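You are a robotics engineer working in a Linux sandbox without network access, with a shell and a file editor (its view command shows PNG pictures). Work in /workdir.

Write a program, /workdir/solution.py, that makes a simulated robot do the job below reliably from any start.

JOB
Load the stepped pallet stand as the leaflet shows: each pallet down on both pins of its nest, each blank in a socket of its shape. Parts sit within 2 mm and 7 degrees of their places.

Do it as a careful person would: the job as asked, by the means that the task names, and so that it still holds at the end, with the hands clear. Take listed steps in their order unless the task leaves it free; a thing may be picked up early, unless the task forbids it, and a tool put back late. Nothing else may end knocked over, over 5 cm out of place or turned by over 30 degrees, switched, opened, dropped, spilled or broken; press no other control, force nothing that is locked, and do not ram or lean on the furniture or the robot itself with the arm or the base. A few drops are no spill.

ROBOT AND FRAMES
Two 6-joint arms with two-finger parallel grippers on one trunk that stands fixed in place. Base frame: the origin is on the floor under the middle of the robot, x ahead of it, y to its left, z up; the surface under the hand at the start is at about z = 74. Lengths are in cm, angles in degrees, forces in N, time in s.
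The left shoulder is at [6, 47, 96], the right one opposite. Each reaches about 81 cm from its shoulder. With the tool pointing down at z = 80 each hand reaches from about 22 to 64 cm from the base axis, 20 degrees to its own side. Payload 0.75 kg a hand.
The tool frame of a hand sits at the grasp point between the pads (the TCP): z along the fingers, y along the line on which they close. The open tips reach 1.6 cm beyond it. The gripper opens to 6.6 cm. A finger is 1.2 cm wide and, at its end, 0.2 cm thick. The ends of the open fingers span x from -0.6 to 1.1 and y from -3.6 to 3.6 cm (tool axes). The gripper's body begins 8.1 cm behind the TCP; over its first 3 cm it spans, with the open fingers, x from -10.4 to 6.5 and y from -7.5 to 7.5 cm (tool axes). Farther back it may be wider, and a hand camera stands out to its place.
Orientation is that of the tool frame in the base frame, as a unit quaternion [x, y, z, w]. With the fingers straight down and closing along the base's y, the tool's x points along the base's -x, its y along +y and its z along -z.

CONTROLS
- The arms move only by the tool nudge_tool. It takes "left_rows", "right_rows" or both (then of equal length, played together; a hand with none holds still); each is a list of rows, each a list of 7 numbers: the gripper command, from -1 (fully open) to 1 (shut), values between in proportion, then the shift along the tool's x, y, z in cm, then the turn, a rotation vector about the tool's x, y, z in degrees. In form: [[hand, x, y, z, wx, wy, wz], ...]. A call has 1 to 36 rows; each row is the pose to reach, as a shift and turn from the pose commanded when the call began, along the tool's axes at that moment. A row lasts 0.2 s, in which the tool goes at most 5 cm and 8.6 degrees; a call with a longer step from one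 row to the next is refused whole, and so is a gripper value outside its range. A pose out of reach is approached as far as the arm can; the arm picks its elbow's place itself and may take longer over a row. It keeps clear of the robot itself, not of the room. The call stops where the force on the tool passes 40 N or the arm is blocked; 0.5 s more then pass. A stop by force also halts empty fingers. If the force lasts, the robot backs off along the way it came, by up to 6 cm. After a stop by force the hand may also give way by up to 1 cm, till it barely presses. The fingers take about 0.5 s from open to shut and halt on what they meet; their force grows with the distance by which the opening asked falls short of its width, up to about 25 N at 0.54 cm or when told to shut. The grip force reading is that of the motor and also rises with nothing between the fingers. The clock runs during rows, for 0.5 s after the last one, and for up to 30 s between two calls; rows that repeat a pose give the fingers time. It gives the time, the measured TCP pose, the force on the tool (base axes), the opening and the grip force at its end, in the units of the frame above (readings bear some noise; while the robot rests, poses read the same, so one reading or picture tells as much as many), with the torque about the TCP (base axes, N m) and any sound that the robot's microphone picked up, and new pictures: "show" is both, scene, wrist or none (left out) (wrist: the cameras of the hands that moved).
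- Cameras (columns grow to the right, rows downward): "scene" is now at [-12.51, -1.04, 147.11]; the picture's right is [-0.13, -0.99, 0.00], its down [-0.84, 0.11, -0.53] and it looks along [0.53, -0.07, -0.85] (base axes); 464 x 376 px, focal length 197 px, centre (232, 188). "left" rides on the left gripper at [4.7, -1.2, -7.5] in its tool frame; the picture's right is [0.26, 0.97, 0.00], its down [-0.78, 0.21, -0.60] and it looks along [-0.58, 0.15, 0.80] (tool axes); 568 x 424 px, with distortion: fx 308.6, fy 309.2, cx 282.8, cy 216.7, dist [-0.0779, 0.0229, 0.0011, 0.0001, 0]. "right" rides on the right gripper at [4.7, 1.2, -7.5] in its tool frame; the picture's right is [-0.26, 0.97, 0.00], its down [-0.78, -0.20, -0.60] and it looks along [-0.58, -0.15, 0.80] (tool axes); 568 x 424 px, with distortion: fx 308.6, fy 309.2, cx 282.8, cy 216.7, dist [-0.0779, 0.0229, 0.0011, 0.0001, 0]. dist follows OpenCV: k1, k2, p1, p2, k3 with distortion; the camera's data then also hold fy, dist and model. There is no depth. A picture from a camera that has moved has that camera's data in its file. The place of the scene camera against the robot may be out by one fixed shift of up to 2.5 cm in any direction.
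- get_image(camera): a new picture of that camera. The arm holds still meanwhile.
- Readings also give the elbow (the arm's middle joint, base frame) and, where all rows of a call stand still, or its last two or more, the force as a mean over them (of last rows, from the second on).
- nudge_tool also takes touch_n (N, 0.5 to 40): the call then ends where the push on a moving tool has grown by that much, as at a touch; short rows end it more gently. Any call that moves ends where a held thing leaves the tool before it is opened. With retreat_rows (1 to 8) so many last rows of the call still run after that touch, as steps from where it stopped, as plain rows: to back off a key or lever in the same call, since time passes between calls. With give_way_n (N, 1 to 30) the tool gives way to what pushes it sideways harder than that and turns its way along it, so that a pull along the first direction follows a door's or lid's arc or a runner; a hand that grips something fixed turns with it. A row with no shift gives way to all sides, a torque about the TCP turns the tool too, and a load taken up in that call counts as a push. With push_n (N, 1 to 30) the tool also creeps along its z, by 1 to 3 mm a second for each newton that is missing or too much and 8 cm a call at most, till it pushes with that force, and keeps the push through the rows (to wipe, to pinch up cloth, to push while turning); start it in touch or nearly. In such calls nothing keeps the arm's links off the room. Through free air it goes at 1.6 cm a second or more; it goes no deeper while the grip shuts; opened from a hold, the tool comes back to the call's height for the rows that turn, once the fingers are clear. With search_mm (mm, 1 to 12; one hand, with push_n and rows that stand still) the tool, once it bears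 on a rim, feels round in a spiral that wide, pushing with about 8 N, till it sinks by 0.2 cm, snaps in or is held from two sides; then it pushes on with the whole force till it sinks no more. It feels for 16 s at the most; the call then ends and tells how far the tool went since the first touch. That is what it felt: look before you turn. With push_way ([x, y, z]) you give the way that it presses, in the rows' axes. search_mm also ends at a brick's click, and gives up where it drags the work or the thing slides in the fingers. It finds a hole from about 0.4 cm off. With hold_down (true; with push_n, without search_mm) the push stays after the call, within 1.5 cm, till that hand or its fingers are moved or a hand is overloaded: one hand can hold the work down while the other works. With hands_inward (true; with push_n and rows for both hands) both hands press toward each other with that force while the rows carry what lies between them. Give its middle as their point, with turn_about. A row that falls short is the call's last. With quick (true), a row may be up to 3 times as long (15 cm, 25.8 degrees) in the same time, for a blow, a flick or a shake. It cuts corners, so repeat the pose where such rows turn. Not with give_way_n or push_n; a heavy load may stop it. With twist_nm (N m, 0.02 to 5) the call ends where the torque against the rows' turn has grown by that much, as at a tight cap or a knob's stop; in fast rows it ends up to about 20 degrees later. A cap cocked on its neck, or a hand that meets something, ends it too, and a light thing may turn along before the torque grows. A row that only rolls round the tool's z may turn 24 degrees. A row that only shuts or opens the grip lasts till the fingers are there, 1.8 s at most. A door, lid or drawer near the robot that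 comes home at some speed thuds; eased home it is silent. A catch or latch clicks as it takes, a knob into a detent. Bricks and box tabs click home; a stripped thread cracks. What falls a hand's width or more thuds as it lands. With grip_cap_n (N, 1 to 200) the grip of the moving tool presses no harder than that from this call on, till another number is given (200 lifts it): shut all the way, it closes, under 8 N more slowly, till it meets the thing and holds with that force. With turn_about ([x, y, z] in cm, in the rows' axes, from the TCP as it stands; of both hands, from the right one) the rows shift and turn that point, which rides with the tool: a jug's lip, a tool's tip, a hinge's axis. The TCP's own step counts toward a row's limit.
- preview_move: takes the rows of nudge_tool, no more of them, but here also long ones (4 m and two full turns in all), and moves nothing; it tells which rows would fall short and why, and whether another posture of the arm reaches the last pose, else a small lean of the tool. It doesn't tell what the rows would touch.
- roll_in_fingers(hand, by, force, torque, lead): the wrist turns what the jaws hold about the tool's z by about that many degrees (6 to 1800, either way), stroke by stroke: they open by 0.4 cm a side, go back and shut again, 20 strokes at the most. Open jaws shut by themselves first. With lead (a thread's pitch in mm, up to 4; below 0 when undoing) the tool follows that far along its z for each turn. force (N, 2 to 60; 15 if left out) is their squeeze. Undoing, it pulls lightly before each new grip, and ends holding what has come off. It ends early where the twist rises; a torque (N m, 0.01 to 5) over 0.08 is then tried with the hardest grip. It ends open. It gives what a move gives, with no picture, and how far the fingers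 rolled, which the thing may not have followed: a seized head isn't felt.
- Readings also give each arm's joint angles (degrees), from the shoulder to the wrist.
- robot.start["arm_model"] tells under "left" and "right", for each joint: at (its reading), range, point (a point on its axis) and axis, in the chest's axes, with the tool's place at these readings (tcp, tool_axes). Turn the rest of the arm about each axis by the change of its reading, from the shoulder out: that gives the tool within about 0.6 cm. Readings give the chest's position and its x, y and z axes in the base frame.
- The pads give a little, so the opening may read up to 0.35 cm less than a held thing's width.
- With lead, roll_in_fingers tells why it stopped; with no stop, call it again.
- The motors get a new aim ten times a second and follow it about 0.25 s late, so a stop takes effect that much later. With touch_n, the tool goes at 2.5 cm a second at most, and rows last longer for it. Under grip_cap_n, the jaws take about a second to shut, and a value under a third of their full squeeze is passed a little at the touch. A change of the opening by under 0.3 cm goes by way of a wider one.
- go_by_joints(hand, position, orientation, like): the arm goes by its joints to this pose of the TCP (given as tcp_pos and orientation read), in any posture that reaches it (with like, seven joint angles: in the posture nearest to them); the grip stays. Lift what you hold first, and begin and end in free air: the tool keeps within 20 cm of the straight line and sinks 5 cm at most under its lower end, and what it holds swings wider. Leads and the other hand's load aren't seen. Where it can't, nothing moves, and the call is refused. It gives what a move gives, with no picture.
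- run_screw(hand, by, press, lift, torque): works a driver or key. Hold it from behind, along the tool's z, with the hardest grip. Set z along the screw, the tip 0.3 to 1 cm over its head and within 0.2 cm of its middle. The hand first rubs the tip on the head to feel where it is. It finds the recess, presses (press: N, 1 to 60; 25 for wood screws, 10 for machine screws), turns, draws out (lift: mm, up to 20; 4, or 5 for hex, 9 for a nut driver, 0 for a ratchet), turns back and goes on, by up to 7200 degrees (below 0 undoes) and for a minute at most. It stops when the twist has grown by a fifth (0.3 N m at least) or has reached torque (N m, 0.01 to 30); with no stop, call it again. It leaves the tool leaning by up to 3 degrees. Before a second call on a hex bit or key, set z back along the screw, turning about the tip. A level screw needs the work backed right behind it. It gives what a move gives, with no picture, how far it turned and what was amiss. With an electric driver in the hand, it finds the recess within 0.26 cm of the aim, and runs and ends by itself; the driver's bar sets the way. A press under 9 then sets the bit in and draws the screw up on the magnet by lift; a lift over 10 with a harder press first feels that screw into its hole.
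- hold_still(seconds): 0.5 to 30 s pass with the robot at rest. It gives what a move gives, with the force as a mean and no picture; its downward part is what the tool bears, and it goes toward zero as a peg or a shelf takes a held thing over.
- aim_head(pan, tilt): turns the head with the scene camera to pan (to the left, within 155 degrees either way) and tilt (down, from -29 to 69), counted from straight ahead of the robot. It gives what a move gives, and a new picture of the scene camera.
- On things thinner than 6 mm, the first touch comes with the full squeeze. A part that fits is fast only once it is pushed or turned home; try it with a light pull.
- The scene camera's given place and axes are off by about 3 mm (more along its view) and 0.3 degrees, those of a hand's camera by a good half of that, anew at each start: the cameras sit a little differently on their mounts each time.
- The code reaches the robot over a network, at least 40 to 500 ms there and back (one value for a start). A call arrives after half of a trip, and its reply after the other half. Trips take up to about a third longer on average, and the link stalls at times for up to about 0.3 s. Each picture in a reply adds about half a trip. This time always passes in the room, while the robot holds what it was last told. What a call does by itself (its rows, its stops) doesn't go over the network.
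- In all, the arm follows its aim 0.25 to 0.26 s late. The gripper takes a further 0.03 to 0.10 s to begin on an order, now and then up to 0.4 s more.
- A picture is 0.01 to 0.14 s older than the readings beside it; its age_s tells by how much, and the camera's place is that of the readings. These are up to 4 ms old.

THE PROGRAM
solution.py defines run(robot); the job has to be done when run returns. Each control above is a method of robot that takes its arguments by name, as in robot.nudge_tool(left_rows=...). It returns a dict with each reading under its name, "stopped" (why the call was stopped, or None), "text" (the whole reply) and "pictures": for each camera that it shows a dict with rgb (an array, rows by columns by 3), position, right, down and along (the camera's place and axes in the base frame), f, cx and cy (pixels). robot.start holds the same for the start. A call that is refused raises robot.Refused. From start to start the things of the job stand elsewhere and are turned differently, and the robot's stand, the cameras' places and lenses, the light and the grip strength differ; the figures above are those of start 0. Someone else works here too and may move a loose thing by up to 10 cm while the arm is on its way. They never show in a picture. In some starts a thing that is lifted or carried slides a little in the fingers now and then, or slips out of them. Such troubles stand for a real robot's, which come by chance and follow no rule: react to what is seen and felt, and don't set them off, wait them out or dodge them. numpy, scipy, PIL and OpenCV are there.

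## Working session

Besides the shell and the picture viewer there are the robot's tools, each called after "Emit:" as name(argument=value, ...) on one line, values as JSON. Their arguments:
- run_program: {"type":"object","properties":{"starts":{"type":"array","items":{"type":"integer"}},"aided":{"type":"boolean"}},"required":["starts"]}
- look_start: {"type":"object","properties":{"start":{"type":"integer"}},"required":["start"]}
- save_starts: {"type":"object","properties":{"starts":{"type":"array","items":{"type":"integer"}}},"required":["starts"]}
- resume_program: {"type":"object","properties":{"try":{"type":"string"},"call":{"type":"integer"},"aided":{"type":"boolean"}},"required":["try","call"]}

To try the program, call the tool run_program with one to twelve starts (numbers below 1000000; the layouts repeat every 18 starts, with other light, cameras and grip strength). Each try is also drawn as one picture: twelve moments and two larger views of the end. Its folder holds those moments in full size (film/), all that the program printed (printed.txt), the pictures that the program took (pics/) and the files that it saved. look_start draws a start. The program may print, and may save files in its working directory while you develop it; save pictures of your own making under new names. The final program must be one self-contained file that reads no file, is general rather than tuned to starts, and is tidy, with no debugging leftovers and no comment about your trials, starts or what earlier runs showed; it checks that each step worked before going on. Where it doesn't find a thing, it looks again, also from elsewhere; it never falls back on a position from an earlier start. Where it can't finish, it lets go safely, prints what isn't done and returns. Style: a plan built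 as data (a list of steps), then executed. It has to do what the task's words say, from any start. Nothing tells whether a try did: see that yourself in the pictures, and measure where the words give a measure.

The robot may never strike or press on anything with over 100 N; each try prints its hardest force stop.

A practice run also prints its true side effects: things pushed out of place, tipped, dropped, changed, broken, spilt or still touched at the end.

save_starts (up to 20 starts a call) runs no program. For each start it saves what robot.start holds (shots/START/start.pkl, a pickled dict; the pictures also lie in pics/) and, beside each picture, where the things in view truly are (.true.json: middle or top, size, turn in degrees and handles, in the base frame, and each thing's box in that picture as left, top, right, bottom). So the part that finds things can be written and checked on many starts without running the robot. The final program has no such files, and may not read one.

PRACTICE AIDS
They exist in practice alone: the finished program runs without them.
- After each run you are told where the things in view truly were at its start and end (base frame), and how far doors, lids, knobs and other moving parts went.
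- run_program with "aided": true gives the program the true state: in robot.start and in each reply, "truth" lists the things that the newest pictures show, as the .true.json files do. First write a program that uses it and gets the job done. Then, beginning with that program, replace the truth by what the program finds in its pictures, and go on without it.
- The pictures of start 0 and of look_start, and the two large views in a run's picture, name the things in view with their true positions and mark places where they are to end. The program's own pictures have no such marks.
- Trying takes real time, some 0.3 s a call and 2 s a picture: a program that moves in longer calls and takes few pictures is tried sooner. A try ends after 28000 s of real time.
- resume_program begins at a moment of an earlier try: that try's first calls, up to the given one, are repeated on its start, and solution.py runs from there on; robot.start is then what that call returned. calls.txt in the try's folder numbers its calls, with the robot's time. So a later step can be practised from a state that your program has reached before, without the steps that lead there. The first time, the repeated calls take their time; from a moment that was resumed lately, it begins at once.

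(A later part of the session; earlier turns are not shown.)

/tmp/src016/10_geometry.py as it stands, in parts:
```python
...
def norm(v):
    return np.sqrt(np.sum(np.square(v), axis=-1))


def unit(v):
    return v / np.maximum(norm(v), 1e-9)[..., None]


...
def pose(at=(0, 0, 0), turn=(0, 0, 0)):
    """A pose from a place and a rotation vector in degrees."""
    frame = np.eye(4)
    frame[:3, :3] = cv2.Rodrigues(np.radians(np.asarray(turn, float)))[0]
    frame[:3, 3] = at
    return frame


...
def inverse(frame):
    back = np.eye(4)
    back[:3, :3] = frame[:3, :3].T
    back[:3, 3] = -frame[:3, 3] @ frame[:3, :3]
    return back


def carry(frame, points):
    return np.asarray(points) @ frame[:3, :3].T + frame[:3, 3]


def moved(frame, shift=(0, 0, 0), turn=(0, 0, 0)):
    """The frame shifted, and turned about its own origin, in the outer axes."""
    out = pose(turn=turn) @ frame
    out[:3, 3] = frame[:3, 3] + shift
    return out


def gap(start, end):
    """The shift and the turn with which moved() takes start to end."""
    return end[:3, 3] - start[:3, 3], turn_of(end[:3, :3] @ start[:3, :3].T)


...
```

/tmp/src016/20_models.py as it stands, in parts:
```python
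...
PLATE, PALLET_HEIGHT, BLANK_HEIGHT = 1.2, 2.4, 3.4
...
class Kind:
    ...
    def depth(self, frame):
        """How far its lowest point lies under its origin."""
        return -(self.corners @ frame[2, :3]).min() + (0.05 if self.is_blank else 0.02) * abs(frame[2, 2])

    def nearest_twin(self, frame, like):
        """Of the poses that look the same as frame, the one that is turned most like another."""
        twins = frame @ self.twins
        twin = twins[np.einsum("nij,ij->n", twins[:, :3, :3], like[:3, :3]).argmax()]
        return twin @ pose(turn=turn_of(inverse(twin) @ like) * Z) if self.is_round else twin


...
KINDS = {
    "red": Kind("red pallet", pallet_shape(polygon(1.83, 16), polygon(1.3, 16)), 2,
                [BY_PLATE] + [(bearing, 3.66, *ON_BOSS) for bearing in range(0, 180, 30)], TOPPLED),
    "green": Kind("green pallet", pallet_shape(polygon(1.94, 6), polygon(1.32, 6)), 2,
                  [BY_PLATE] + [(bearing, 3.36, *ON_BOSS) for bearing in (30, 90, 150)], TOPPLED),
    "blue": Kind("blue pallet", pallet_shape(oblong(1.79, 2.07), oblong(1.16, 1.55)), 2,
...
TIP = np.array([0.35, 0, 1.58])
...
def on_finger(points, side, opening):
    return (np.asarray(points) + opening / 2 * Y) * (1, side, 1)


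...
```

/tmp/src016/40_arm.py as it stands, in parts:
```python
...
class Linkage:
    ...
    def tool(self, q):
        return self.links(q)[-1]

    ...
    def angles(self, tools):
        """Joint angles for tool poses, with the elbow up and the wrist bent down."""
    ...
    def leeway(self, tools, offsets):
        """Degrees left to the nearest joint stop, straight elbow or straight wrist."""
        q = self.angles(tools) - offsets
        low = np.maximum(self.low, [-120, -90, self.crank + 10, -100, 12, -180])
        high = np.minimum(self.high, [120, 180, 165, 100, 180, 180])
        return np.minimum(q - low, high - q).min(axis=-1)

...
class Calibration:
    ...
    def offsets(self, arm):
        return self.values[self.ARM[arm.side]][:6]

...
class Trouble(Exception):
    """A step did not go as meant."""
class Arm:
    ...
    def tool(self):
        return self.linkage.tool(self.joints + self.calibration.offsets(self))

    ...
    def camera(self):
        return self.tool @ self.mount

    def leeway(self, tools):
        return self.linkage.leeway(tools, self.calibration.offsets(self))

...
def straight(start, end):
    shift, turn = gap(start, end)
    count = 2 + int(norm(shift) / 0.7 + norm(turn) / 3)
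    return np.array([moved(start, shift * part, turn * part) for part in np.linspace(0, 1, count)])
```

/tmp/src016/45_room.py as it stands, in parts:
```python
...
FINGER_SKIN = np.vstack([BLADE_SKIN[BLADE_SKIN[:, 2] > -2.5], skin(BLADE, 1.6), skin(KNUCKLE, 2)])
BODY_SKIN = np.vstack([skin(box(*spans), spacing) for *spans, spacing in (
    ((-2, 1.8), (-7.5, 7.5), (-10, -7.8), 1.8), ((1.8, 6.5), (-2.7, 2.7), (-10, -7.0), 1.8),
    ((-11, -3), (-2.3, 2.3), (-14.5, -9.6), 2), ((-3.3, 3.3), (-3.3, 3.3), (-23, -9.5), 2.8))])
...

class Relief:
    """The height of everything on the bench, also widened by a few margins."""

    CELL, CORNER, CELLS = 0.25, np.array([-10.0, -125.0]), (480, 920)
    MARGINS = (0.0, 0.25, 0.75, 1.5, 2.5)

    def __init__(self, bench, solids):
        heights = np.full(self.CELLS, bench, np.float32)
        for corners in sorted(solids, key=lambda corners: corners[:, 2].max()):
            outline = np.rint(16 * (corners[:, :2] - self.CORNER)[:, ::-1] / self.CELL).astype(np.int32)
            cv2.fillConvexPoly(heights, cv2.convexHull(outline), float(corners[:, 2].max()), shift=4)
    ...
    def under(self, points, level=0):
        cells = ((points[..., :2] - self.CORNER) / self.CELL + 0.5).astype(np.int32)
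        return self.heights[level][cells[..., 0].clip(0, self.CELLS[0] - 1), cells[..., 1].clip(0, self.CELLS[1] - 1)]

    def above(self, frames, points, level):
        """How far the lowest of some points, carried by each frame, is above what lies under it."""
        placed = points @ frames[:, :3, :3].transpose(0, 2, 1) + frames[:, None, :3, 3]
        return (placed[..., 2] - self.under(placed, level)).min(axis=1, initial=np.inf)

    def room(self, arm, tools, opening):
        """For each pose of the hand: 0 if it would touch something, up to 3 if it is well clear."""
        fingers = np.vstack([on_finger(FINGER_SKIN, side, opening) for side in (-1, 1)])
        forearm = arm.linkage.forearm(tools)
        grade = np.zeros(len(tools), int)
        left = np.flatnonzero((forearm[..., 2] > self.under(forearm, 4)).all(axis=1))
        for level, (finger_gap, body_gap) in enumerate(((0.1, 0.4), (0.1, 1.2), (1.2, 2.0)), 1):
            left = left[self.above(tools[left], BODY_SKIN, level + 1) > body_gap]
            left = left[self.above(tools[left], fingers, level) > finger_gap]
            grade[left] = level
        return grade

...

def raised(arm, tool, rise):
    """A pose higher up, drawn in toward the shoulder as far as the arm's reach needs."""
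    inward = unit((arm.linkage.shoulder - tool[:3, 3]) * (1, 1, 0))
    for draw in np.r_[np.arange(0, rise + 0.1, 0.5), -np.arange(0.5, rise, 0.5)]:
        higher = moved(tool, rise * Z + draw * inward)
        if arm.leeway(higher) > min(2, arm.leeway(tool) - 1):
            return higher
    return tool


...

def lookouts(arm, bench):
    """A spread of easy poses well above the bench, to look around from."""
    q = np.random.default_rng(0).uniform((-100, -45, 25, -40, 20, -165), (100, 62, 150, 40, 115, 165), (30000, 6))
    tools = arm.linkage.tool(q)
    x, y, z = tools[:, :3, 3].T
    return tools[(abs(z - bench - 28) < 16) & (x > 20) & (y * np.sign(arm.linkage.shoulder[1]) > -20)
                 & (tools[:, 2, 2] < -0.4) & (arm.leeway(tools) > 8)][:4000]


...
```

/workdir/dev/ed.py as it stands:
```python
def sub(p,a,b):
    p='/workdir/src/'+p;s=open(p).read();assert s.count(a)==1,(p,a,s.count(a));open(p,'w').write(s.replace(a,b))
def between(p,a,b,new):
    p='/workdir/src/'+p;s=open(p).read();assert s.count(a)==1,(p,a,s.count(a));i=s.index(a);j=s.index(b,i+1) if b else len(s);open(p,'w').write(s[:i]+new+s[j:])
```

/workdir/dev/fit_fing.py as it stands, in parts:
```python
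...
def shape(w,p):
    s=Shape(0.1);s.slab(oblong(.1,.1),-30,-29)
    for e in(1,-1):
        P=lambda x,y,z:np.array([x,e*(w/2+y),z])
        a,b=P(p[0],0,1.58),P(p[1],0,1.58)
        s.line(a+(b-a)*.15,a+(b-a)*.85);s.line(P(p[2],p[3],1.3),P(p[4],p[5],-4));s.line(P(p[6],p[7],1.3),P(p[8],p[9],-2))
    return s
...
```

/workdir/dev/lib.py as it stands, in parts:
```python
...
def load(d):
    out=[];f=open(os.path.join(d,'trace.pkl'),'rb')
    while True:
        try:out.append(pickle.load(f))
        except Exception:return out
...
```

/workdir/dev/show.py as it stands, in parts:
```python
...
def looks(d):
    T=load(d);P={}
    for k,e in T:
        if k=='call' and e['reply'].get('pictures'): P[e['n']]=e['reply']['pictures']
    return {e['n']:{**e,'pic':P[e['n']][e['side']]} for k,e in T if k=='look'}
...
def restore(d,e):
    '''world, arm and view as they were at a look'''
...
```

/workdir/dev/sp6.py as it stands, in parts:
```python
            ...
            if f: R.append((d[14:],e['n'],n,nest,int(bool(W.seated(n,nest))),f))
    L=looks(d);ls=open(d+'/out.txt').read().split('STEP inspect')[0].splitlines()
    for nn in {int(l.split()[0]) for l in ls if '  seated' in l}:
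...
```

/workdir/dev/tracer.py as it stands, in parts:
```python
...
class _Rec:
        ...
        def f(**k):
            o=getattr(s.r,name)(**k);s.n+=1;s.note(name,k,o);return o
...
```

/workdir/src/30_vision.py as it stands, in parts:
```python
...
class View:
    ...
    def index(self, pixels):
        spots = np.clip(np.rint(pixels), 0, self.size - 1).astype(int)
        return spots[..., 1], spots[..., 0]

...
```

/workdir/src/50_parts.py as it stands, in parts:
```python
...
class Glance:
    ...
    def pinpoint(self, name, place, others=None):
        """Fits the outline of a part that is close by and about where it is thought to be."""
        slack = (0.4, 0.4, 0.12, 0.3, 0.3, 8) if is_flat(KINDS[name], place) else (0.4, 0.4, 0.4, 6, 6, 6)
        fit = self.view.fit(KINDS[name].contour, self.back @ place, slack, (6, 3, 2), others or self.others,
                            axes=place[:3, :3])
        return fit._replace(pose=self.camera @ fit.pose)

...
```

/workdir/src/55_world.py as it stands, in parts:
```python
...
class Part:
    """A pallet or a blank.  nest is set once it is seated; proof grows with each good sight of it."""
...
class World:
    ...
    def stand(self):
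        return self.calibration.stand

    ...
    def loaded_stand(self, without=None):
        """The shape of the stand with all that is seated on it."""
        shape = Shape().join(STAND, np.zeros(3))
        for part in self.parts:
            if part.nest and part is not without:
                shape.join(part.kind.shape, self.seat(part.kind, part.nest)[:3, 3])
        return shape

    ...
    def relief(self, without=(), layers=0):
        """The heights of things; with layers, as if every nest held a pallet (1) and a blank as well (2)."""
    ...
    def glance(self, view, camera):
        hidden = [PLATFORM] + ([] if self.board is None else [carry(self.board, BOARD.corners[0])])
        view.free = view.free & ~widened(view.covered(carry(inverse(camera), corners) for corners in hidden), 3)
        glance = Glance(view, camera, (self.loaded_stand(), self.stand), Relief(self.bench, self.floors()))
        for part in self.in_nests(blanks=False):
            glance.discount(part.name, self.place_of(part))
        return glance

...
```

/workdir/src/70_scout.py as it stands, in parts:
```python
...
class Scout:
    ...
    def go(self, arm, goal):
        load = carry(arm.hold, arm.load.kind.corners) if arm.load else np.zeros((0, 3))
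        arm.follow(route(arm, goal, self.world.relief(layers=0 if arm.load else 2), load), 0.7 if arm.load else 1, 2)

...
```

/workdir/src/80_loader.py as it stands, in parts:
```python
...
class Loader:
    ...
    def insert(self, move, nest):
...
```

```bash
cd /workdir && rm -rf /tmp/src017 && cp -r src /tmp/src017 && cd dev && python3 - <<'E'
from ed import *
between('45_room.py','def raised(','def lookouts(','''LEANS = np.array([pose(turn=lean / 5 * Y) for lean in sorted(range(-200, 201), key=abs)])


def raised(arm, tool, rise):
    """The pose straight above another, leaning about the fingertips as far as the arm's reach needs."""
    x, y, _ = carry(tool, TIP) - arm.linkage.shoulder
    pivot = pose(carry(tool, TIP), np.degrees(np.arctan2(y, x)) * Z)
    higher = moved(pivot, rise * Z) @ LEANS[:1 + int(25 * abs(rise))] @ inverse(pivot) @ tool
    able = arm.leeway(higher) > min(2, arm.leeway(tool) - 1)
    return higher[able.argmax()] if able.any() else tool


def route(arm, goal, relief, load):
    """Joint angles along a way to a pose that rises only where, and only as far as, it has to."""
    linkage = arm.linkage
    first, last = linkage.angles(np.array([arm.tool, goal]))
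    steps = np.arange(3 + int((abs(last - first) * (1, 1, 0.6, 0.4, 0.4, 0.2)).max()))
    tools = direct = linkage.tool(np.linspace(first, last, len(steps)))
    rises = np.zeros(len(steps))
    for _ in range(8):
        lack = relief.lack(arm, tools, load)
        if lack.max() <= 0:
            return linkage.angles(np.vstack([straight(arm.tool, tools[0]), tools, straight(tools[-1], goal)]))
        rises = (rises + (lack > 0) * (lack + 0.3) - 0.6 * abs(steps - steps[:, None])).max(axis=1)
        tools = np.array([raised(arm, tool, rise) for tool, rise in zip(direct, rises)])
    raise Trouble("no clear way for the arm")


''')
sub('45_room.py','''    def room(self, arm, tools, opening):
        """For each pose of the hand: 0 if it would touch something, up to 3 if it is well clear."""
        fingers = np.vstack([on_finger(FINGER_SKIN, side, opening) for side in (-1, 1)])
        forearm = arm.linkage.forearm(tools)
        grade = np.zeros(len(tools), int)
        left = np.flatnonzero((forearm[..., 2] > self.under(forearm, 4)).all(axis=1))
''','''    def forearm_above(self, arm, tools):
        forearm = arm.linkage.forearm(tools)
        return (forearm[..., 2] - self.under(forearm, 4)).min(axis=1)

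    def lack(self, arm, tools, load):
        """How much higher each pose would have to be for a hand and its load to pass at speed."""
        points = np.vstack([fingers_skin(arm.opening), load])
        lowest = (tools[:, 2, :3] @ points.T).min(axis=1) + tools[:, 2, 3]
        return np.max([1.6 - self.above(tools, points, 3), 2.2 - self.above(tools, BODY_SKIN, 4),
                       -self.forearm_above(arm, tools), self.bench + BLANK_HEIGHT + 1.2 - lowest], axis=0)

    def room(self, arm, tools, opening):
        """For each pose of the hand: 0 if it would touch something, up to 3 if it is well clear."""
        fingers, grade = fingers_skin(opening), np.zeros(len(tools), int)
        left = np.flatnonzero(self.forearm_above(arm, tools) > 0)
''')
sub('45_room.py','''

class Relief:''','''

def fingers_skin(opening):
    return np.vstack([on_finger(FINGER_SKIN, side, opening) for side in (-1, 1)])


class Relief:''')
sub('70_scout.py','carry(arm.hold, arm.load.kind.corners) if arm.load','carry(arm.hold, arm.load.kind.shape.points[::8]) if arm.load')
E
cat > /workdir/dev/rt.py <<'E'
from show import *
import lib,time
old={};exec(open('/tmp/src017/45_room.py').read(),dict(lib.__dict__),old);G=dict(lib.__dict__);exec(open('/tmp/src017/45_room.py').read(),G)
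R=[]
for d in sys.argv[2:]:
    T=load(d);L=looks(d);last=None
    for k,e in T:
        if k=='call': n=e['n']
        if k=='look': last=L[e['n']]
        if k=='move' and e['pace']>=.7 and last:
            W,a,v=restore(d,last);a=[x for x in W.arms if x.side==e['side']][0];a.joints=e['start']
            if a.side!=last['side']: a.reply={**a.reply,a.side+'_gripper_width':6.6}
            ld=e['pace']<1 and last['load']
            goal=a.linkage.tool(e['goal']+W.calibration.offsets(a));rel=W.relief(layers=0 if ld else 2)
            pts=carry(last['hold'],KINDS[ld].shape.points[::8]) if ld else np.zeros((0,3));r=dict(d=d,n=n,load=ld)
            for nm,f in(('old',G['route']),('new',route)):
                t=time.time()
                try: q=f(a,goal,rel,pts)
                except Trouble: r[nm]=None;print(nm,'fails',d,n,a.tool[:3,3],goal[:3,3]);continue
                t=time.time()-t;tl=a.linkage.tool(q);tip=tl[:,:3,3]+tl[:,:3,:3]@TIP;h=tip[:,2]-rel.under(tip);w=np.r_[0,norm(np.diff(tip,axis=0))]
                r[nm]=(t,h.max(),h@w/(w.sum()+1e-9),w.sum(),abs(np.diff(q,axis=0)).max(1).sum(),abs(np.diff(q,axis=0)).max(),a.leeway(tl).min())
            R.append(r)
pickle.dump(R,open(sys.argv[1],'wb'))
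for ld in(0,1):
    for nm in('old','new'):
        A=np.array([r[nm] for r in R if r['old'] and r['new'] and bool(r['load'])==ld]);print(ld,nm,len(A),A.mean(0),A.max(0),A[:,-1].min())
E
cd /workdir; export OMP_NUM_THREADS=1 OPENBLAS_NUM_THREADS=1; (python3 dev/rt.py /tmp/a.pkl runs/016_start{1,10,11,14,15} > /tmp/a.txt 2>&1 & python3 dev/rt.py /tmp/b.pkl runs/016_start{2,3,6,7,9} > /tmp/b.txt 2>&1; wait); tail -n 20 /tmp/a.txt /tmp/b.txt
```

```text
==> /tmp/a.txt <==
0 old 496 [ 0.01 18.86 13.27 32.05 72.9   2.33 24.73] [  0.09  43.33  40.15 120.18 293.08   6.29  51.93] 2.6389367031515008
0 new 496 [ 0.01 18.58 12.92 31.33 71.    2.01 24.86] [  0.02  43.33  40.18 120.18 290.47   5.61  51.93] 2.0642964974168088
1 old 106 [  0.01  12.83   8.44  43.41 128.26   3.37  17.58] [  0.05  20.72  13.6   79.86 338.09   6.35  37.05] 2.3534303459254247
1 new 106 [  0.01  11.72   7.23  40.27 120.65   2.91  18.36] [  0.02  17.45   9.76  70.22 315.22   5.55  37.05] 2.0471828222254267

==> /tmp/b.txt <==
0 old 524 [ 0.01 18.74 12.96 31.31 73.49  2.41 26.55] [  0.1   37.16  34.41 108.83 298.17   6.32  51.96] 2.114172367215435
0 new 524 [ 0.01 18.44 12.57 30.57 71.32  2.02 26.76] [  0.03  37.16  34.44 108.83 289.02   5.26  51.96] 2.7818464662863924
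1 old 114 [  0.01  12.38   8.35  41.49 122.36   3.14  20.84] [  0.05  19.14  13.89  82.21 350.69   6.33  38.93] 4.299343728416712
1 new 114 [  0.01  11.41   7.26  38.85 115.91   2.74  21.16] [  0.02  16.51  11.36  79.19 329.43   5.42  38.93] 5.354902606946524
```

```bash
cd /workdir; grep -h -E "slid\?|SLID" runs/01[67]_start*/out.txt | wc -l; for d in runs/01[67]_start*; do grep -E "slid\?|SLID" $d/out.txt | awk -v d=$(basename $d) '{ if ($5-$4>0.06) print d, $0}'; done | cut -c1-110 | head -80
```

```text
112
016_start10 99 209   SLID 0.10 0.67 [ 0.24  0.02 -0.    0.25 23.59 -0.1 ]
016_start10 432 732   slid? 0.70 0.80 [-0.1   0.    0.08 -0.84  4.9   0.18]
016_start11 129 303   SLID 0.47 0.63 [ 0.16 -0.02  0.07 -0.34 -0.26 -0.17]
016_start11 400 765   SLID 0.18 0.89 [ 0.28 -0.06  0.05  0.17 -0.64  0.03]
016_start14 345 673   SLID 0.23 0.46 [ 0.25  0.07  0.38 -0.29  0.48  0.02]
016_start14 347 676   SLID 0.44 0.73 [-0.51 -0.11  0.65  2.06 -4.32  0.05]
016_start14 373 718   slid? 0.54 0.86 [ -1.34  -0.06   1.     0.03 -22.33  -0.74]
016_start14 476 908   slid? 0.63 0.88 [ -1.25  -0.05   1.09   0.07 -22.76  -0.59]
016_start3 64 135   SLID 0.44 0.73 [ 0.2  -0.01  0.11 -0.02  0.75 -0.18]
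016_start3 396 677   SLID 0.48 0.83 [ -0.19  -0.08   0.09  -0.17 -14.83   0.34]
016_start3 430 716   SLID 0.73 0.90 [ 0.54  0.03 -0.2   0.15 15.7   0.16]
016_start3 460 763   slid? 0.76 0.84 [ -0.51  -0.07   0.22  -0.24 -16.09  -0.36]
016_start3 464 767   slid? 0.76 0.86 [ -0.51  -0.06   0.21  -0.57 -16.42  -0.47]
016_start6 395 810   slid? 0.74 0.81 [ -0.77  -0.09  -0.44  -0.15 -24.29  -0.27]
016_start9 198 392   slid? 0.27 0.41 [ -0.22   0.02   0.38  -3.33 -15.69  -0.07]
016_start9 202 399   SLID 0.32 0.71 [-0.16 -0.01  0.73 -0.35 -3.01  0.02]
016_start9 286 553   SLID 0.41 0.72 [-0.1  -0.03  0.61  0.24 -1.52 -0.02]
017_start18 288 560   SLID 0.19 0.79 [ 0.29  0.01  0.45 -0.25  1.81 -0.16]
017_start18 556 1021   slid? 0.72 0.81 [-0.03 -0.04  0.61 -0.45 10.22 -0.08]
017_start22 351 683   slid? 0.21 0.37 [ -0.06  -0.09   0.4   -1.05 -10.19  -1.42]
017_start22 353 691   SLID 0.24 0.39 [ 0.31 -0.08  0.3  -0.61  6.57 -1.21]
017_start22 355 694   SLID 0.27 0.39 [ -0.33   0.     0.08  -0.8  -19.45  -0.34]
017_start22 357 700   slid? 0.32 0.55 [-0.26 -0.02  1.14  1.46 -0.46  1.75]
017_start22 361 704   slid? 0.35 0.56 [-0.28 -0.01  1.15  1.29 -0.49  1.6 ]
017_start22 370 721   SLID 0.40 0.66 [-0.45  0.08  0.63 -0.57 -0.37  0.48]
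017_start23 258 531   SLID 0.18 0.65 [ 0.58  0.   -0.08 -0.12 34.48  0.28]
017_start23 416 852   SLID 0.27 0.61 [-0.51  0.    0.42 -0.42 -0.3  -0.06]
017_start23 434 899   slid? 0.14 0.42 [ 0.05  0.04 -1.28  1.38 26.93 -0.68]
017_start26 137 333   slid? 0.50 0.63 [ 0.26  0.   -0.31 -0.18 -0.46 -3.17]
017_start26 800 1958   SLID 0.67 0.80 [ 0.07  0.08  0.12 -1.08 -0.28 -0.21]
017_start29 474 1319   slid? 0.20 0.30 [ 0.39 -0.05 -1.09 -0.06  2.9  -0.37]
017_start29 883 2348   slid? 0.75 0.83 [ -0.62   0.04   0.43   0.18 -10.59   0.19]
017_start30 371 742   slid? 0.67 0.89 [ -1.34   0.03   1.03   0.09 -22.23  -0.07]
017_start30 520 992   slid? 0.75 0.82 [-0.09 -0.02  0.16 -0.25 -1.62  0.01]
017_start31 825 1934   slid? 0.44 0.53 [ 0.29 -0.05 -0.23  0.2  -0.56 -0.82]
017_start31 828 1944   slid? 0.76 0.90 [ 0.29 -0.06  0.62  0.59 13.1  -0.85]
017_start31 830 1946   slid? 0.73 0.89 [ 0.28 -0.06  0.63  0.55 13.02 -0.75]
017_start31 832 1948   slid? 0.73 0.90 [ 0.28 -0.07  0.63  0.51 12.95 -0.73]
017_start34 318 606   SLID 0.24 0.85 [ -0.89  -0.11   1.25  -0.02 -20.65  -0.53]
017_start34 320 612   slid? 0.74 0.89 [ 1.09  0.17 -1.   -0.06 20.7   0.22]
017_start35 180 411   slid? 0.35 0.45 [ 0.43 -0.03  0.73 -0.66  7.74 -0.43]
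017_start35 182 413   SLID 0.34 0.68 [ 0.16  0.    1.19 -0.39  5.76  0.12]
```

```bash
cd /workdir; for p in "016_start14 366 392" "017_start30 364 390" "017_start34 312 335"; do set -- $p; echo $1; awk -v a=$2 -v b=$3 '$1>=a && $1<=b' runs/$1/out.txt | grep -v " look " | cut -c1-125; done
```

```text
016_start14
367 709   hover [-0.04 -0.09  0.38  0.04 -0.7  -0.48] 2.72 1.00
369 712   close [-0.05  0.   -0.04  0.45  0.1  -0.55] 0.83 134
371 716   shut 2.90 [ 0.12  0.09  0.02 -0.02  0.18  0.23]
373 718   hold 0.54 92 [-0.12 -0.03 -0.04  0.07  0.15 -0.33] 2.90
373 718   slid? 0.54 0.86 [ -1.34  -0.06   1.     0.03 -22.33  -0.74]
373 718 PUT True [ 55.7  -25.3   86.57] cost 0.30 opening 4.80 lean 0.00
376 732   hold 0.80 91 [-0.09  0.01 -0.06 -0.28  0.26 -0.28] 2.90
376 732   sight [-0.12  0.03 -3.47] [ 0.55  0.84 -0.37] [2.4, 1.8, 3.9]
378 735   hold 0.83 91 [-0.09  0.01 -0.06 -0.15  0.37 -0.16] 2.90
378 735   sight [ 0.12  0.01 -2.07] [ 0.35  0.49 -0.22] [1.5, 1.7, 4.5]
380 737   hold 0.85 91 [-0.09  0.01 -0.08 -0.1   0.3  -0.18] 2.90
380 737   sight [ 0.13  0.06 -1.51] [ 0.46  0.04 -0.03] [-6.6, -2.8, 1.9]
382 738   hold 0.84 91 [-0.09  0.01 -0.07 -0.11  0.3  -0.15] 2.90
382 738   sight [ 0.04 -0.02 -1.48] [ 0.27  0.22 -0.02] [-5.5, -2.6, 1.4]
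383 740   entered 0.26
384 744   WIGGLED 0.29
385 747   WIGGLED 1.06
386 748   down -0.09
387 748   hold 0.84 52 [-0.08  0.02 -0.11  0.16 -0.   -0.24] 2.90
387 748   sight [-0.04 -0.02  0.02] [ 0.03  0.44 -0.07] [4.7, 2.8, 5.9]
390 753   seated [ 0.02  0.01 -0.04 -0.   -0.01  0.27] 0.03 0.97 84
390 753 STEP seat the blank of nest C-2
390 753 PICK steel (2, 1) right [ 36.57 -45.07  75.88] cost 10.54 slop 0 width 2.20 opening 4.00 lean 10.24
392 760   hover [-0.08 -0.23  0.48  0.66 -0.48 -0.28] 3.31 1.00
017_start30
365 733   hover [ 0.06 -0.01 -0.02  0.25 -0.28  0.46] 2.92 1.00
367 737   close [-0.03 -0.   -0.04  0.07  0.13 -0.08] 0.86 128
369 740   shut 2.92 [-0.12  0.16  0.06  0.03  0.23  0.05]
371 742   hold 0.67 89 [-0.1   0.08 -0.05 -0.    0.39 -0.07] 2.92
371 742   slid? 0.67 0.89 [ -1.34   0.03   1.03   0.09 -22.23  -0.07]
371 742 PUT True [ 45.77 -40.24  86.47] cost 0.30 opening 4.80 lean 0.00
373 747   hold 0.89 89 [-0.11  0.08 -0.05 -0.11  0.51 -0.11] 2.92
373 747   sight [ 0.04 -0.07 -3.52] [-0.14 -0.67 -0.31] [1.2, -0.5, 3.7]
375 749   hold 0.88 89 [-0.1   0.09 -0.07  0.08  0.39  0.02] 2.92
375 749   sight [ 0.    0.04 -2.24] [ 0.33 -0.47  0.17] [1.2, -0.1, 4.4]
377 751   hold 0.89 89 [-0.1   0.09 -0.06 -0.07  0.51 -0.01] 2.92
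377 751   sight [ 0.01 -0.02 -1.71] [ 0.18 -0.44  0.07] [1.4, 0.2, 4.1]
378 753   entered 0.70
379 755   down -0.03
380 755   hold 0.85 50 [-0.11  0.07 -0.05  0.1   0.06  0.15] 2.92
380 755   sight [-0.04 -0.01  0.01] [0.32 0.06 0.12] [4.6, 0.4, 10.0]
383 759   seated aluminium (2, 2) [ 0.06  0.01 -0.06  0.04  0.03 -0.13] 0.04 0.92 88 0.28
383 759 STEP seat the blank of nest C-2
383 759 PICK steel (2, 1) right [ 35.71 -67.62  76.24] cost 10.34 slop 0 width 2.20 opening 4.00 lean 0.19
385 763   hover [-0.13  0.03  0.04  0.45 -0.24  0.45] 3.47 1.00
387 766   close [ 0.12  0.05 -0.37 -0.15  0.54  0.28] 0.91 107
389 770   shut 2.12 [ 0.1   0.07  0.07  0.13 -0.22  0.08]
017_start34
312 596   hover [-0.34  0.03  0.54 -1.2  -0.16 -2.42] 2.98 1.00
314 600   close [-0.03 -0.    0.23 -0.74  0.16 -0.43] 0.85 126
316 604   shut 2.90 [ 0.06 -0.02  0.11  0.03  0.31 -0.16]
318 606   hold 0.24 91 [ 0.13  0.   -0.01  0.1   0.01  0.19] 2.90
318 606   SLID 0.24 0.85 [ -0.89  -0.11   1.25  -0.02 -20.65  -0.53]
318 606 PUT True [ 45.35 -39.87  86.64] cost 0.45 opening 4.80 lean 20.78
320 612   hold 0.74 88 [ 0.02 -0.05 -0.06 -0.04 -0.04  0.24] 2.90
320 612   slid? 0.74 0.89 [ 1.09  0.17 -1.   -0.06 20.7   0.22]
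320 612   sight [ 0.24 -0.03 -3.29] [ 0.27  0.19 -0.43] [2.6, 0.7, 4.4]
322 615   hold 0.73 88 [ 0.02 -0.05 -0.06 -0.01 -0.01  0.22] 2.90
322 615   slid? 0.73 0.73 [ -0.23  -0.04  -0.23  -0.1  -11.84   0.33]
322 615   sight [-0.11  0.07 -2.1 ] [ 0.23  0.84 -0.1 ] [2.4, 0.1, 3.8]
324 617   hold 0.76 89 [ 0.03 -0.05 -0.07  0.04 -0.04  0.22] 2.90
324 617   sight [ 0.08  0.05 -1.7 ] [0.19 0.41 0.13] [2.9, 0.4, 3.6]
326 618   hold 0.76 89 [ 0.03 -0.05 -0.07  0.03 -0.01  0.23] 2.90
326 618   sight [ 0.    0.02 -1.55] [0.1  0.61 0.16] [2.4, 0.7, 4.0]
327 620   entered 0.75
328 622   down -0.16
329 622   hold 0.79 89 [ 0.03 -0.05 -0.08  0.09 -0.01  0.17] 2.90
329 622   sight [-0.07  0.18  0.17] [-0.02  0.6   0.28] [2.9, -0.4, 5.2]
332 626   seated aluminium (2, 2) [0.07 0.   0.37 0.   0.02 0.34] 0.11 0.59 110 0.03
332 626 STEP seat the blank of nest C-2
332 626 PICK steel (2, 1) right [ 58.09 -49.32  75.72] cost 10.30 slop 0 width 2.20 opening 4.00 lean 0.17
334 630   hover [ 0.03  0.02  0.42 -0.04 -0.76 -1.61] 3.25 1.00
```

```bash
cd /workdir; export OMP_NUM_THREADS=1 OPENBLAS_NUM_THREADS=1; python3 dev/show.py 016_start14 371,373,375,476 2 1.2
```

```text
(no output)
```

View /tmp/m.png

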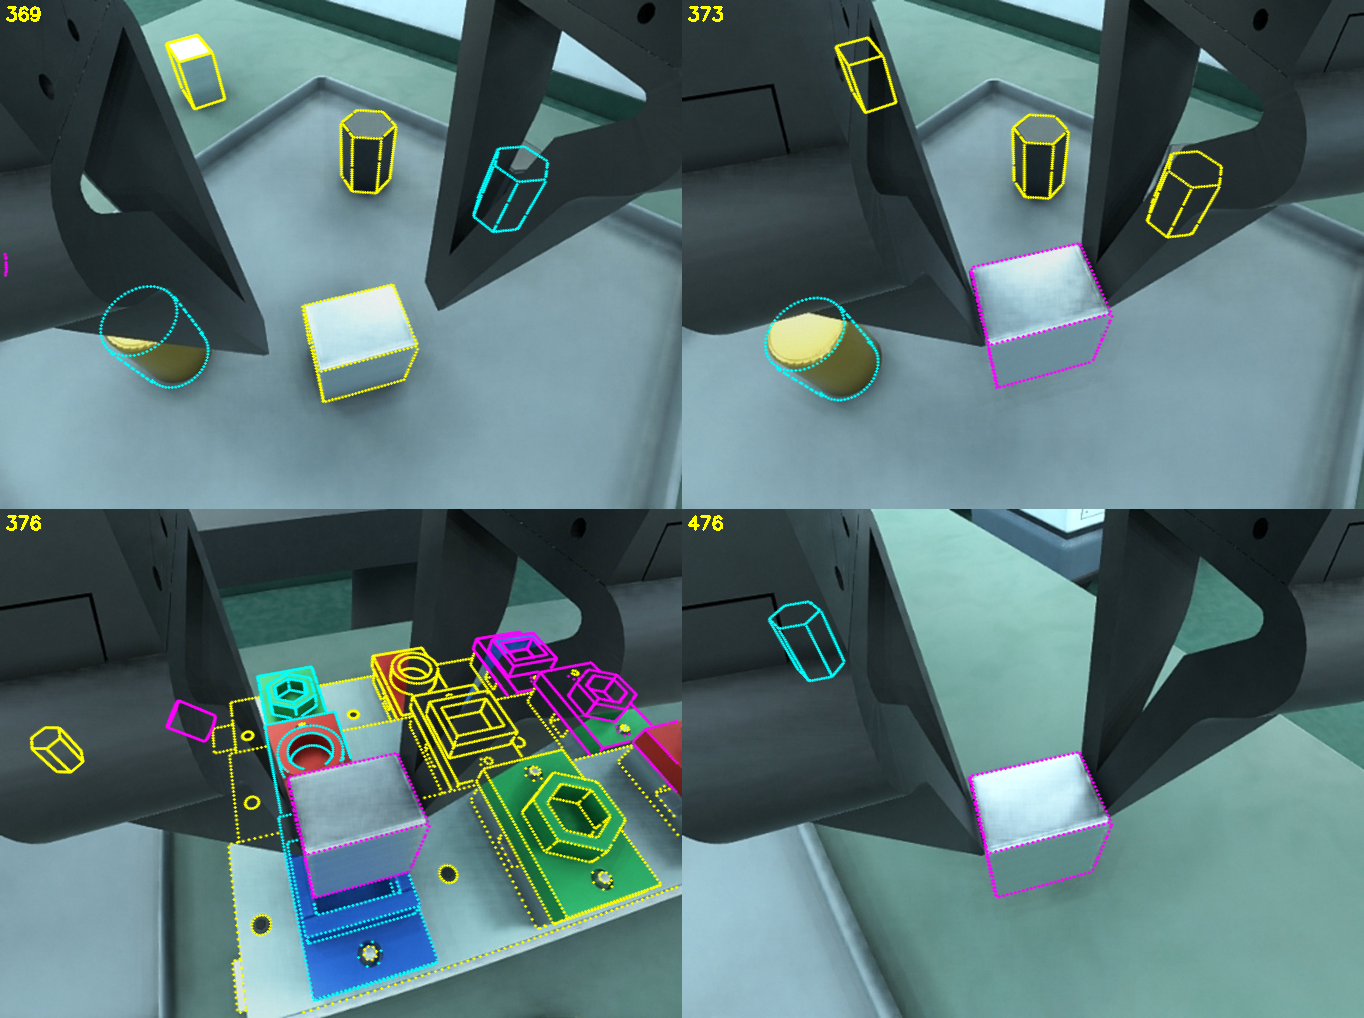

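```bash
cd /workdir; export OMP_NUM_THREADS=1 OPENBLAS_NUM_THREADS=1; python3 dev/show.py 017_start34 318,320,329,332 2 1.2; cat > /tmp/t.py <<'E'
import sys;sys.path.insert(0,'/workdir/dev')
from lib import *
T=load('runs/017_start34')
for k,e in T:
    if k=='call' and e['n'] in (318,320,329,332,334,345,350) and e['reply'].get('truth'):
        print(e['n'],[t for t in e['reply']['truth'] if 'small' in str(t.get('name',t.get('thing','')))][:3])
E
python3 /tmp/t.py | cut -c1-900; grep -E "seated aluminium \(2, 2\)|DOUBTED" runs/017_start34/out.txt
```

```text
318 [{'name': 'small aluminium block', 'centre': [25.9, -60.9, 76.1], 'size': [3.0, 2.2, 3.4], 'yaw': -142.0, 'tilt': 0, 'foot_top_z': [74.4, 77.8]}, {'name': 'small aluminium block', 'centre': [42.8, -48.9, 75.7], 'size': [3.0, 2.2, 3.4], 'yaw': -43.0, 'tilt': 0, 'foot_top_z': [74.0, 77.4]}]
320 [{'name': 'small aluminium block', 'centre': [25.9, -60.9, 76.1], 'size': [3.0, 2.2, 3.4], 'yaw': -142.0, 'tilt': 0, 'foot_top_z': [74.4, 77.8]}, {'name': 'small aluminium block', 'centre': [42.8, -48.9, 75.7], 'size': [3.0, 2.2, 3.4], 'yaw': -43.0, 'tilt': 0, 'foot_top_z': [74.0, 77.4]}]
329 [{'name': 'small aluminium block', 'centre': [25.9, -60.9, 76.1], 'size': [3.0, 2.2, 3.4], 'yaw': -142.0, 'tilt': 0, 'foot_top_z': [74.4, 77.8]}, {'name': 'small aluminium block', 'centre': [42.8, -48.9, 75.7], 'size': [3.0, 2.2, 3.4], 'yaw': -43.0, 'tilt': 0, 'foot_top_z': [74.0, 77.4]}]
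332 [{'name': 'small aluminium block', 'centre': [25.9, -60.9, 76.1], 'size': [3.0, 2.2, 3.4], 'yaw': -142.0, 'tilt': 0, 'foot_top_z': [74.4, 77.8]}, {'name': 'small aluminium block', 'centre': [42.8, -48.9, 75.7], 'size': [3.0, 2.2, 3.4], 'yaw': -43.0, 'tilt': 0, 'foot_top_z': [74.0, 77.4]}]
334 [{'name': 'small aluminium block', 'centre': [25.9, -60.9, 76.1], 'size': [3.0, 2.2, 3.4], 'yaw': -142.0, 'tilt': 0, 'foot_top_z': [74.4, 77.8]}, {'name': 'small aluminium block', 'centre': [42.8, -48.9, 75.7], 'size': [3.0, 2.2, 3.4], 'yaw': -43.0, 'tilt': 0, 'foot_top_z': [74.0, 77.4]}]
345 [{'name': 'small aluminium block', 'centre': [25.9, -60.9, 76.1], 'size': [3.0, 2.2, 3.4], 'yaw': -142.0, 'tilt': 0, 'foot_top_z': [74.4, 77.8]}, {'name': 'small aluminium block', 'centre': [42.8, -48.9, 75.7], 'size': [3.0, 2.2, 3.4], 'yaw': -43.0, 'tilt': 0, 'foot_top_z': [74.0, 77.4]}]
350 [{'name': 'small aluminium block', 'centre': [25.9, -60.9, 76.1], 'size': [3.0, 2.2, 3.4], 'yaw': -142.0, 'tilt': 0, 'foot_top_z': [74.4, 77.8]}, {'name': 'small aluminium block', 'centre': [42.8, -48.9, 75.7], 'size': [3.0, 2.2, 3.4], 'yaw': -43.0, 'tilt': 0, 'foot_top_z': [74.0, 77.4]}]
332 626   seated aluminium (2, 2) [0.07 0.   0.37 0.   0.02 0.34] 0.11 0.59 110 0.03
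721 1386   seated aluminium (2, 2) [ 0.27 -0.08  0.02 -0.01 -0.01  0.28] 0.25 0.50 83 0.14
723 1389   seated aluminium (2, 2) [-0.54  0.32 -0.08 -0.04  0.   -8.94] 0.45 0.49 28 0.41
725 1393   seated aluminium (2, 2) [ 0.12 -0.02  0.16  0.09  0.02  0.92] 0.19 0.77 82 0.06
727 1395   seated aluminium (2, 2) [ 0.25  0.01 -0.05 -0.11 -0.   -0.5 ] 0.20 0.78 79 0.06
727 1395 DOUBTED [('aluminium', (2, 2))]
731 1403   seated aluminium (2, 2) [-0.12 -0.17 -0.12 -0.01  0.26 -0.84] 0.16 0.61 97 0.07
```

View /tmp/m.png

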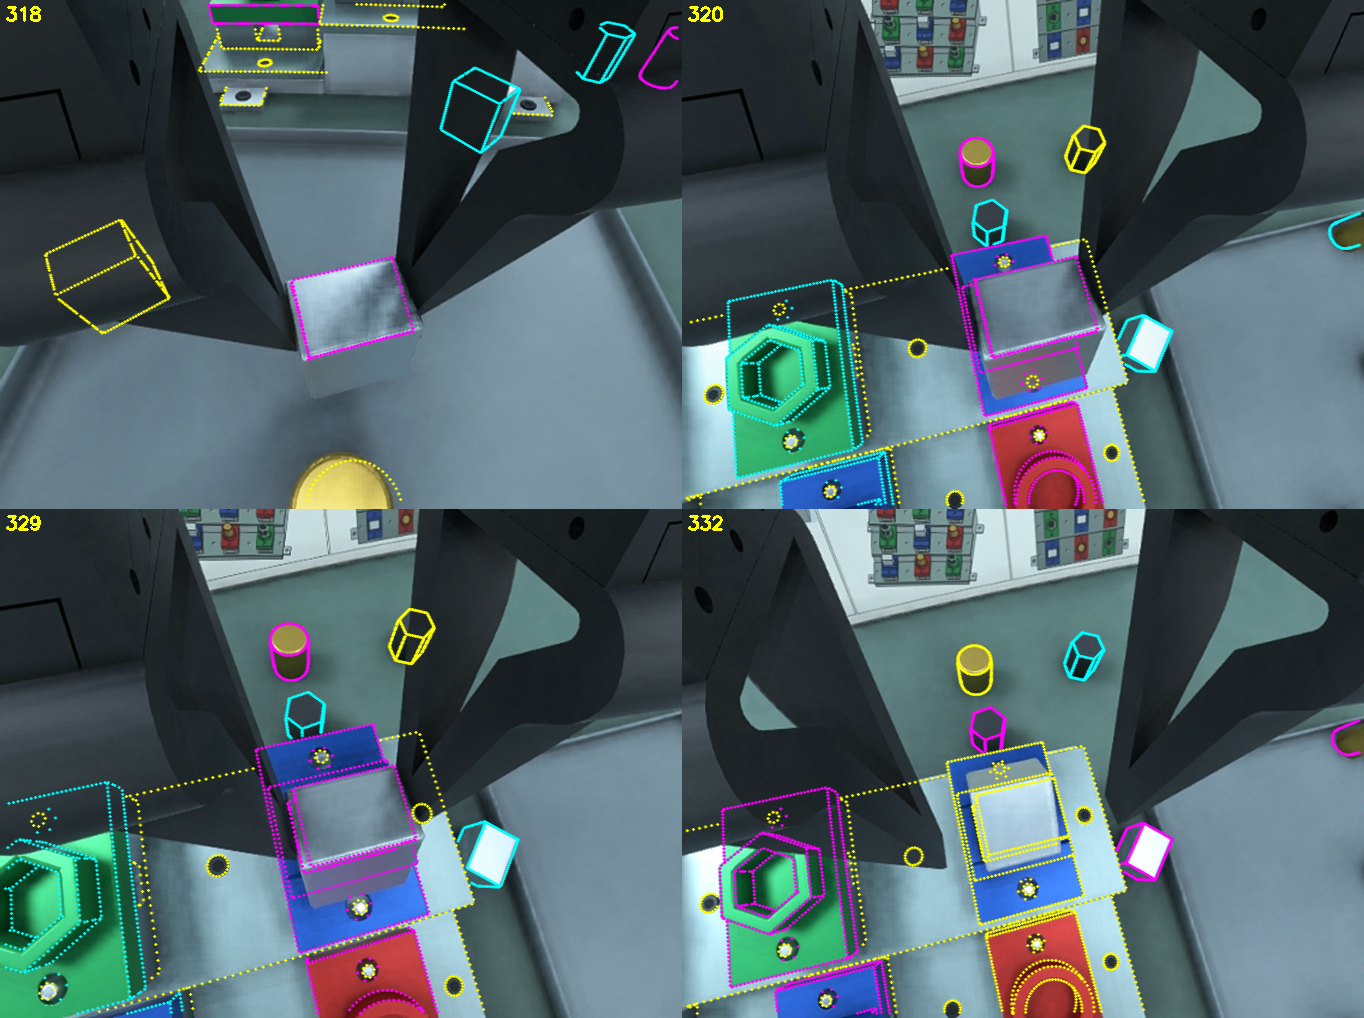

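```bash
cd /workdir; export OMP_NUM_THREADS=1 OPENBLAS_NUM_THREADS=1; python3 dev/show.py 017_start34 721,725,727,731 2 1.2; cat > /tmp/t.py <<'E'
import sys;sys.path.insert(0,'/workdir/dev')
from lib import *
T=load('runs/017_start34');last=None
for k,e in T:
    if k=='call' and e['reply'].get('truth'):
        x=[(t['centre'],t.get('tilt'),t.get('yaw')) for t in e['reply']['truth'] if 'small' in t['name'] and 'centre' in t and norm(np.array(t['centre'][:2])-(45.35,-39.87))<3]
        if x and x!=last: print(e['n'],x);last=x
E
python3 /tmp/t.py | cut -c1-200 | head -20; ls runs/017_start34 | head -20;  awk '$1>=727 && $1<=760' runs/017_start34/out.txt | grep -v " look " | cut -c1-125
```

```text
calls.txt
film
film.png
out.txt
pics
printed.txt
solution.py
trace.pkl
727 1395   seated aluminium (2, 2) [ 0.25  0.01 -0.05 -0.11 -0.   -0.5 ] 0.20 0.78 79 0.06
727 1395 DOUBTED [('aluminium', (2, 2))]
727 1395 PICK aluminium (2, 2) right [ 45.37 -39.87  86.63] cost 10.60 slop 0 width 2.20 opening 4.00 lean 0.00
729 1398   hover [0. 0. 0. 0. 0. 0.] 0.00 1.00
731 1403   seated aluminium (2, 2) [-0.12 -0.17 -0.12 -0.01  0.26 -0.84] 0.16 0.61 97 0.07
731 1403 STEP withdraw the right hand
732 1407 STEP withdraw the left hand
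```

View /tmp/m.png

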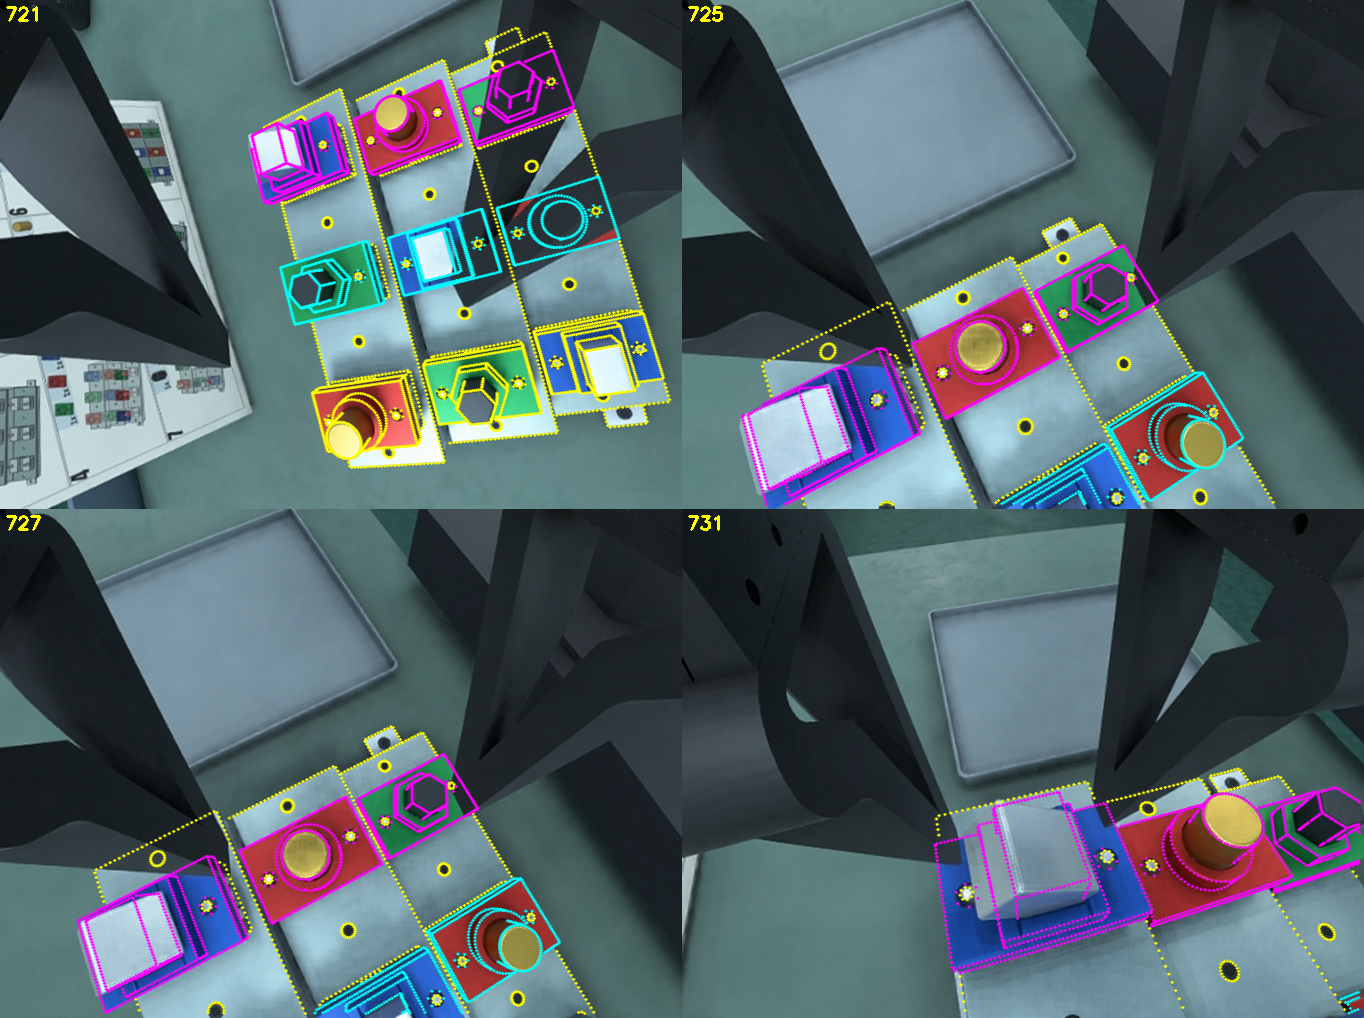

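```bash
cd /workdir; export OMP_NUM_THREADS=1 OPENBLAS_NUM_THREADS=1; cat > dev/si.py <<'E'
from show import *
import re
rng=np.random.default_rng(0);R=[]
def feats(W,g,part,seat):
    k=part.kind;v=g.view;others=[(W.loaded_stand(part),g.back@W.stand)]
    fit=g.pinpoint(part.name,seat,others);s,t=gap(seat,k.nearest_twin(fit.pose,seat));ray=unit(gap(g.camera,seat)[0])
    a=v.fit(k.contour,g.back@seat,(.03,.03,.01,.2,.2,1.5),(3,2),others);b=v.fit(k.shape,a.pose,[1e-3]*6,(3,),others)
    s2,t2=gap(seat,g.camera@a.pose)
    c=v.fit(k.contour,g.back@seat,(.4,.4,.4,5,5,8),(6,3,2),others);s3,t3=gap(seat,k.nearest_twin(g.camera@c.pose,seat))
    return dict(share=fit.share,count=fit.count,across=norm(np.cross(s,ray)),dist=norm(s),z=s[2],turn=norm(t),tight=a.share,tc=a.count,inner=b.share,ic=b.count,td=norm(s2),free=c.share,fd=norm(s3),fa=norm(np.cross(s3,ray)),ft=norm(t3),slant=norm(ray[:2]),range=norm(gap(g.camera,seat)[0]))
for d in sys.argv[2:]:
    L=looks(d);ns=sorted(L);txt=open(d+'/out.txt').read()
    use=sorted({int(l.split()[0]) for l in txt.splitlines() if ' seated ' in l});insp=[int(l.split()[0]) for l in txt.splitlines() if 'STEP inspect' in l]+[1e9]
    for n in use:
        e=L[n];W,a,v=restore(d,e);todo=[]
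        if n>insp[0]: todo=[p for p in W.parts if p.nest]
        elif n!=ns[-1]:
            new={(x[0],x[2]) for x in L[ns[ns.index(n)+1]]['parts'] if x[2]}-{(x[0],x[2]) for x in e['parts']}
            for nm,nest in new: p=Part(nm,None);p.nest=nest;todo.append(p)
        g=W.glance(v,e['camera'])
        for p in todo:
            seat=W.stand@W.seat(p.kind,p.nest);r=dict(d=d,n=n,name=p.name,nest=p.nest,insp=n>insp[0],fit=bool(e['fit']),pos=feats(W,g,p,seat))
            if r['pos']['count']<40: continue
            r['neg']={}
            for nm,dz,tl in(('z4',.4,0),('z12',1.2,0),('t10',.6,10),('t20',.8,20)):
                ax=pose(turn=rng.choice([0,90,180,270] if p.kind.is_blank else [0,180])*Z)[:3,1];foot=-p.kind.depth(seat)*Z
                r['neg'][nm]=feats(W,g,p,seat@pose(foot-dz*Z,tl*ax)@pose(-foot))
            R.append(r)
pickle.dump(R,open(sys.argv[1],'wb'))
E
time (python3 dev/si.py /tmp/a.pkl runs/016_start* > /tmp/a.txt 2>&1 & python3 dev/si.py /tmp/b.pkl runs/017_start* > /tmp/b.txt 2>&1; wait); tail -n 5 /tmp/a.txt /tmp/b.txt
cat > dev/si2.py <<'E'
from lib import *
R=pickle.load(open('/tmp/a.pkl','rb'))+pickle.load(open('/tmp/b.pkl','rb'))
bad=[r for r in R if r['d'].endswith('34') and r['name']=='aluminium' and r['nest']==(2,2)];R=[r for r in R if not any(r is b for b in bad)]
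K='share across z turn tight inner td fa fd ft slant'.split()
print(K)
for b in bad: print(b['n'],np.array([b['pos'][k] for k in K]))
for insp in(0,1):
  for nm in KINDS:
    Q=[r for r in R if r['name']==nm and r['insp']==insp];A=np.array([[r['pos'][k] for k in K] for r in Q])
    print(insp,nm,len(Q),'nofit',sum(not r['fit'] for r in Q));print(np.percentile(A,[3,50,97],axis=0))
E
python3 dev/si2.py
```

```text
Still running in the background as job /tmp/bash_jobs.1000/a95a65862bb3 (pid 6955).
```

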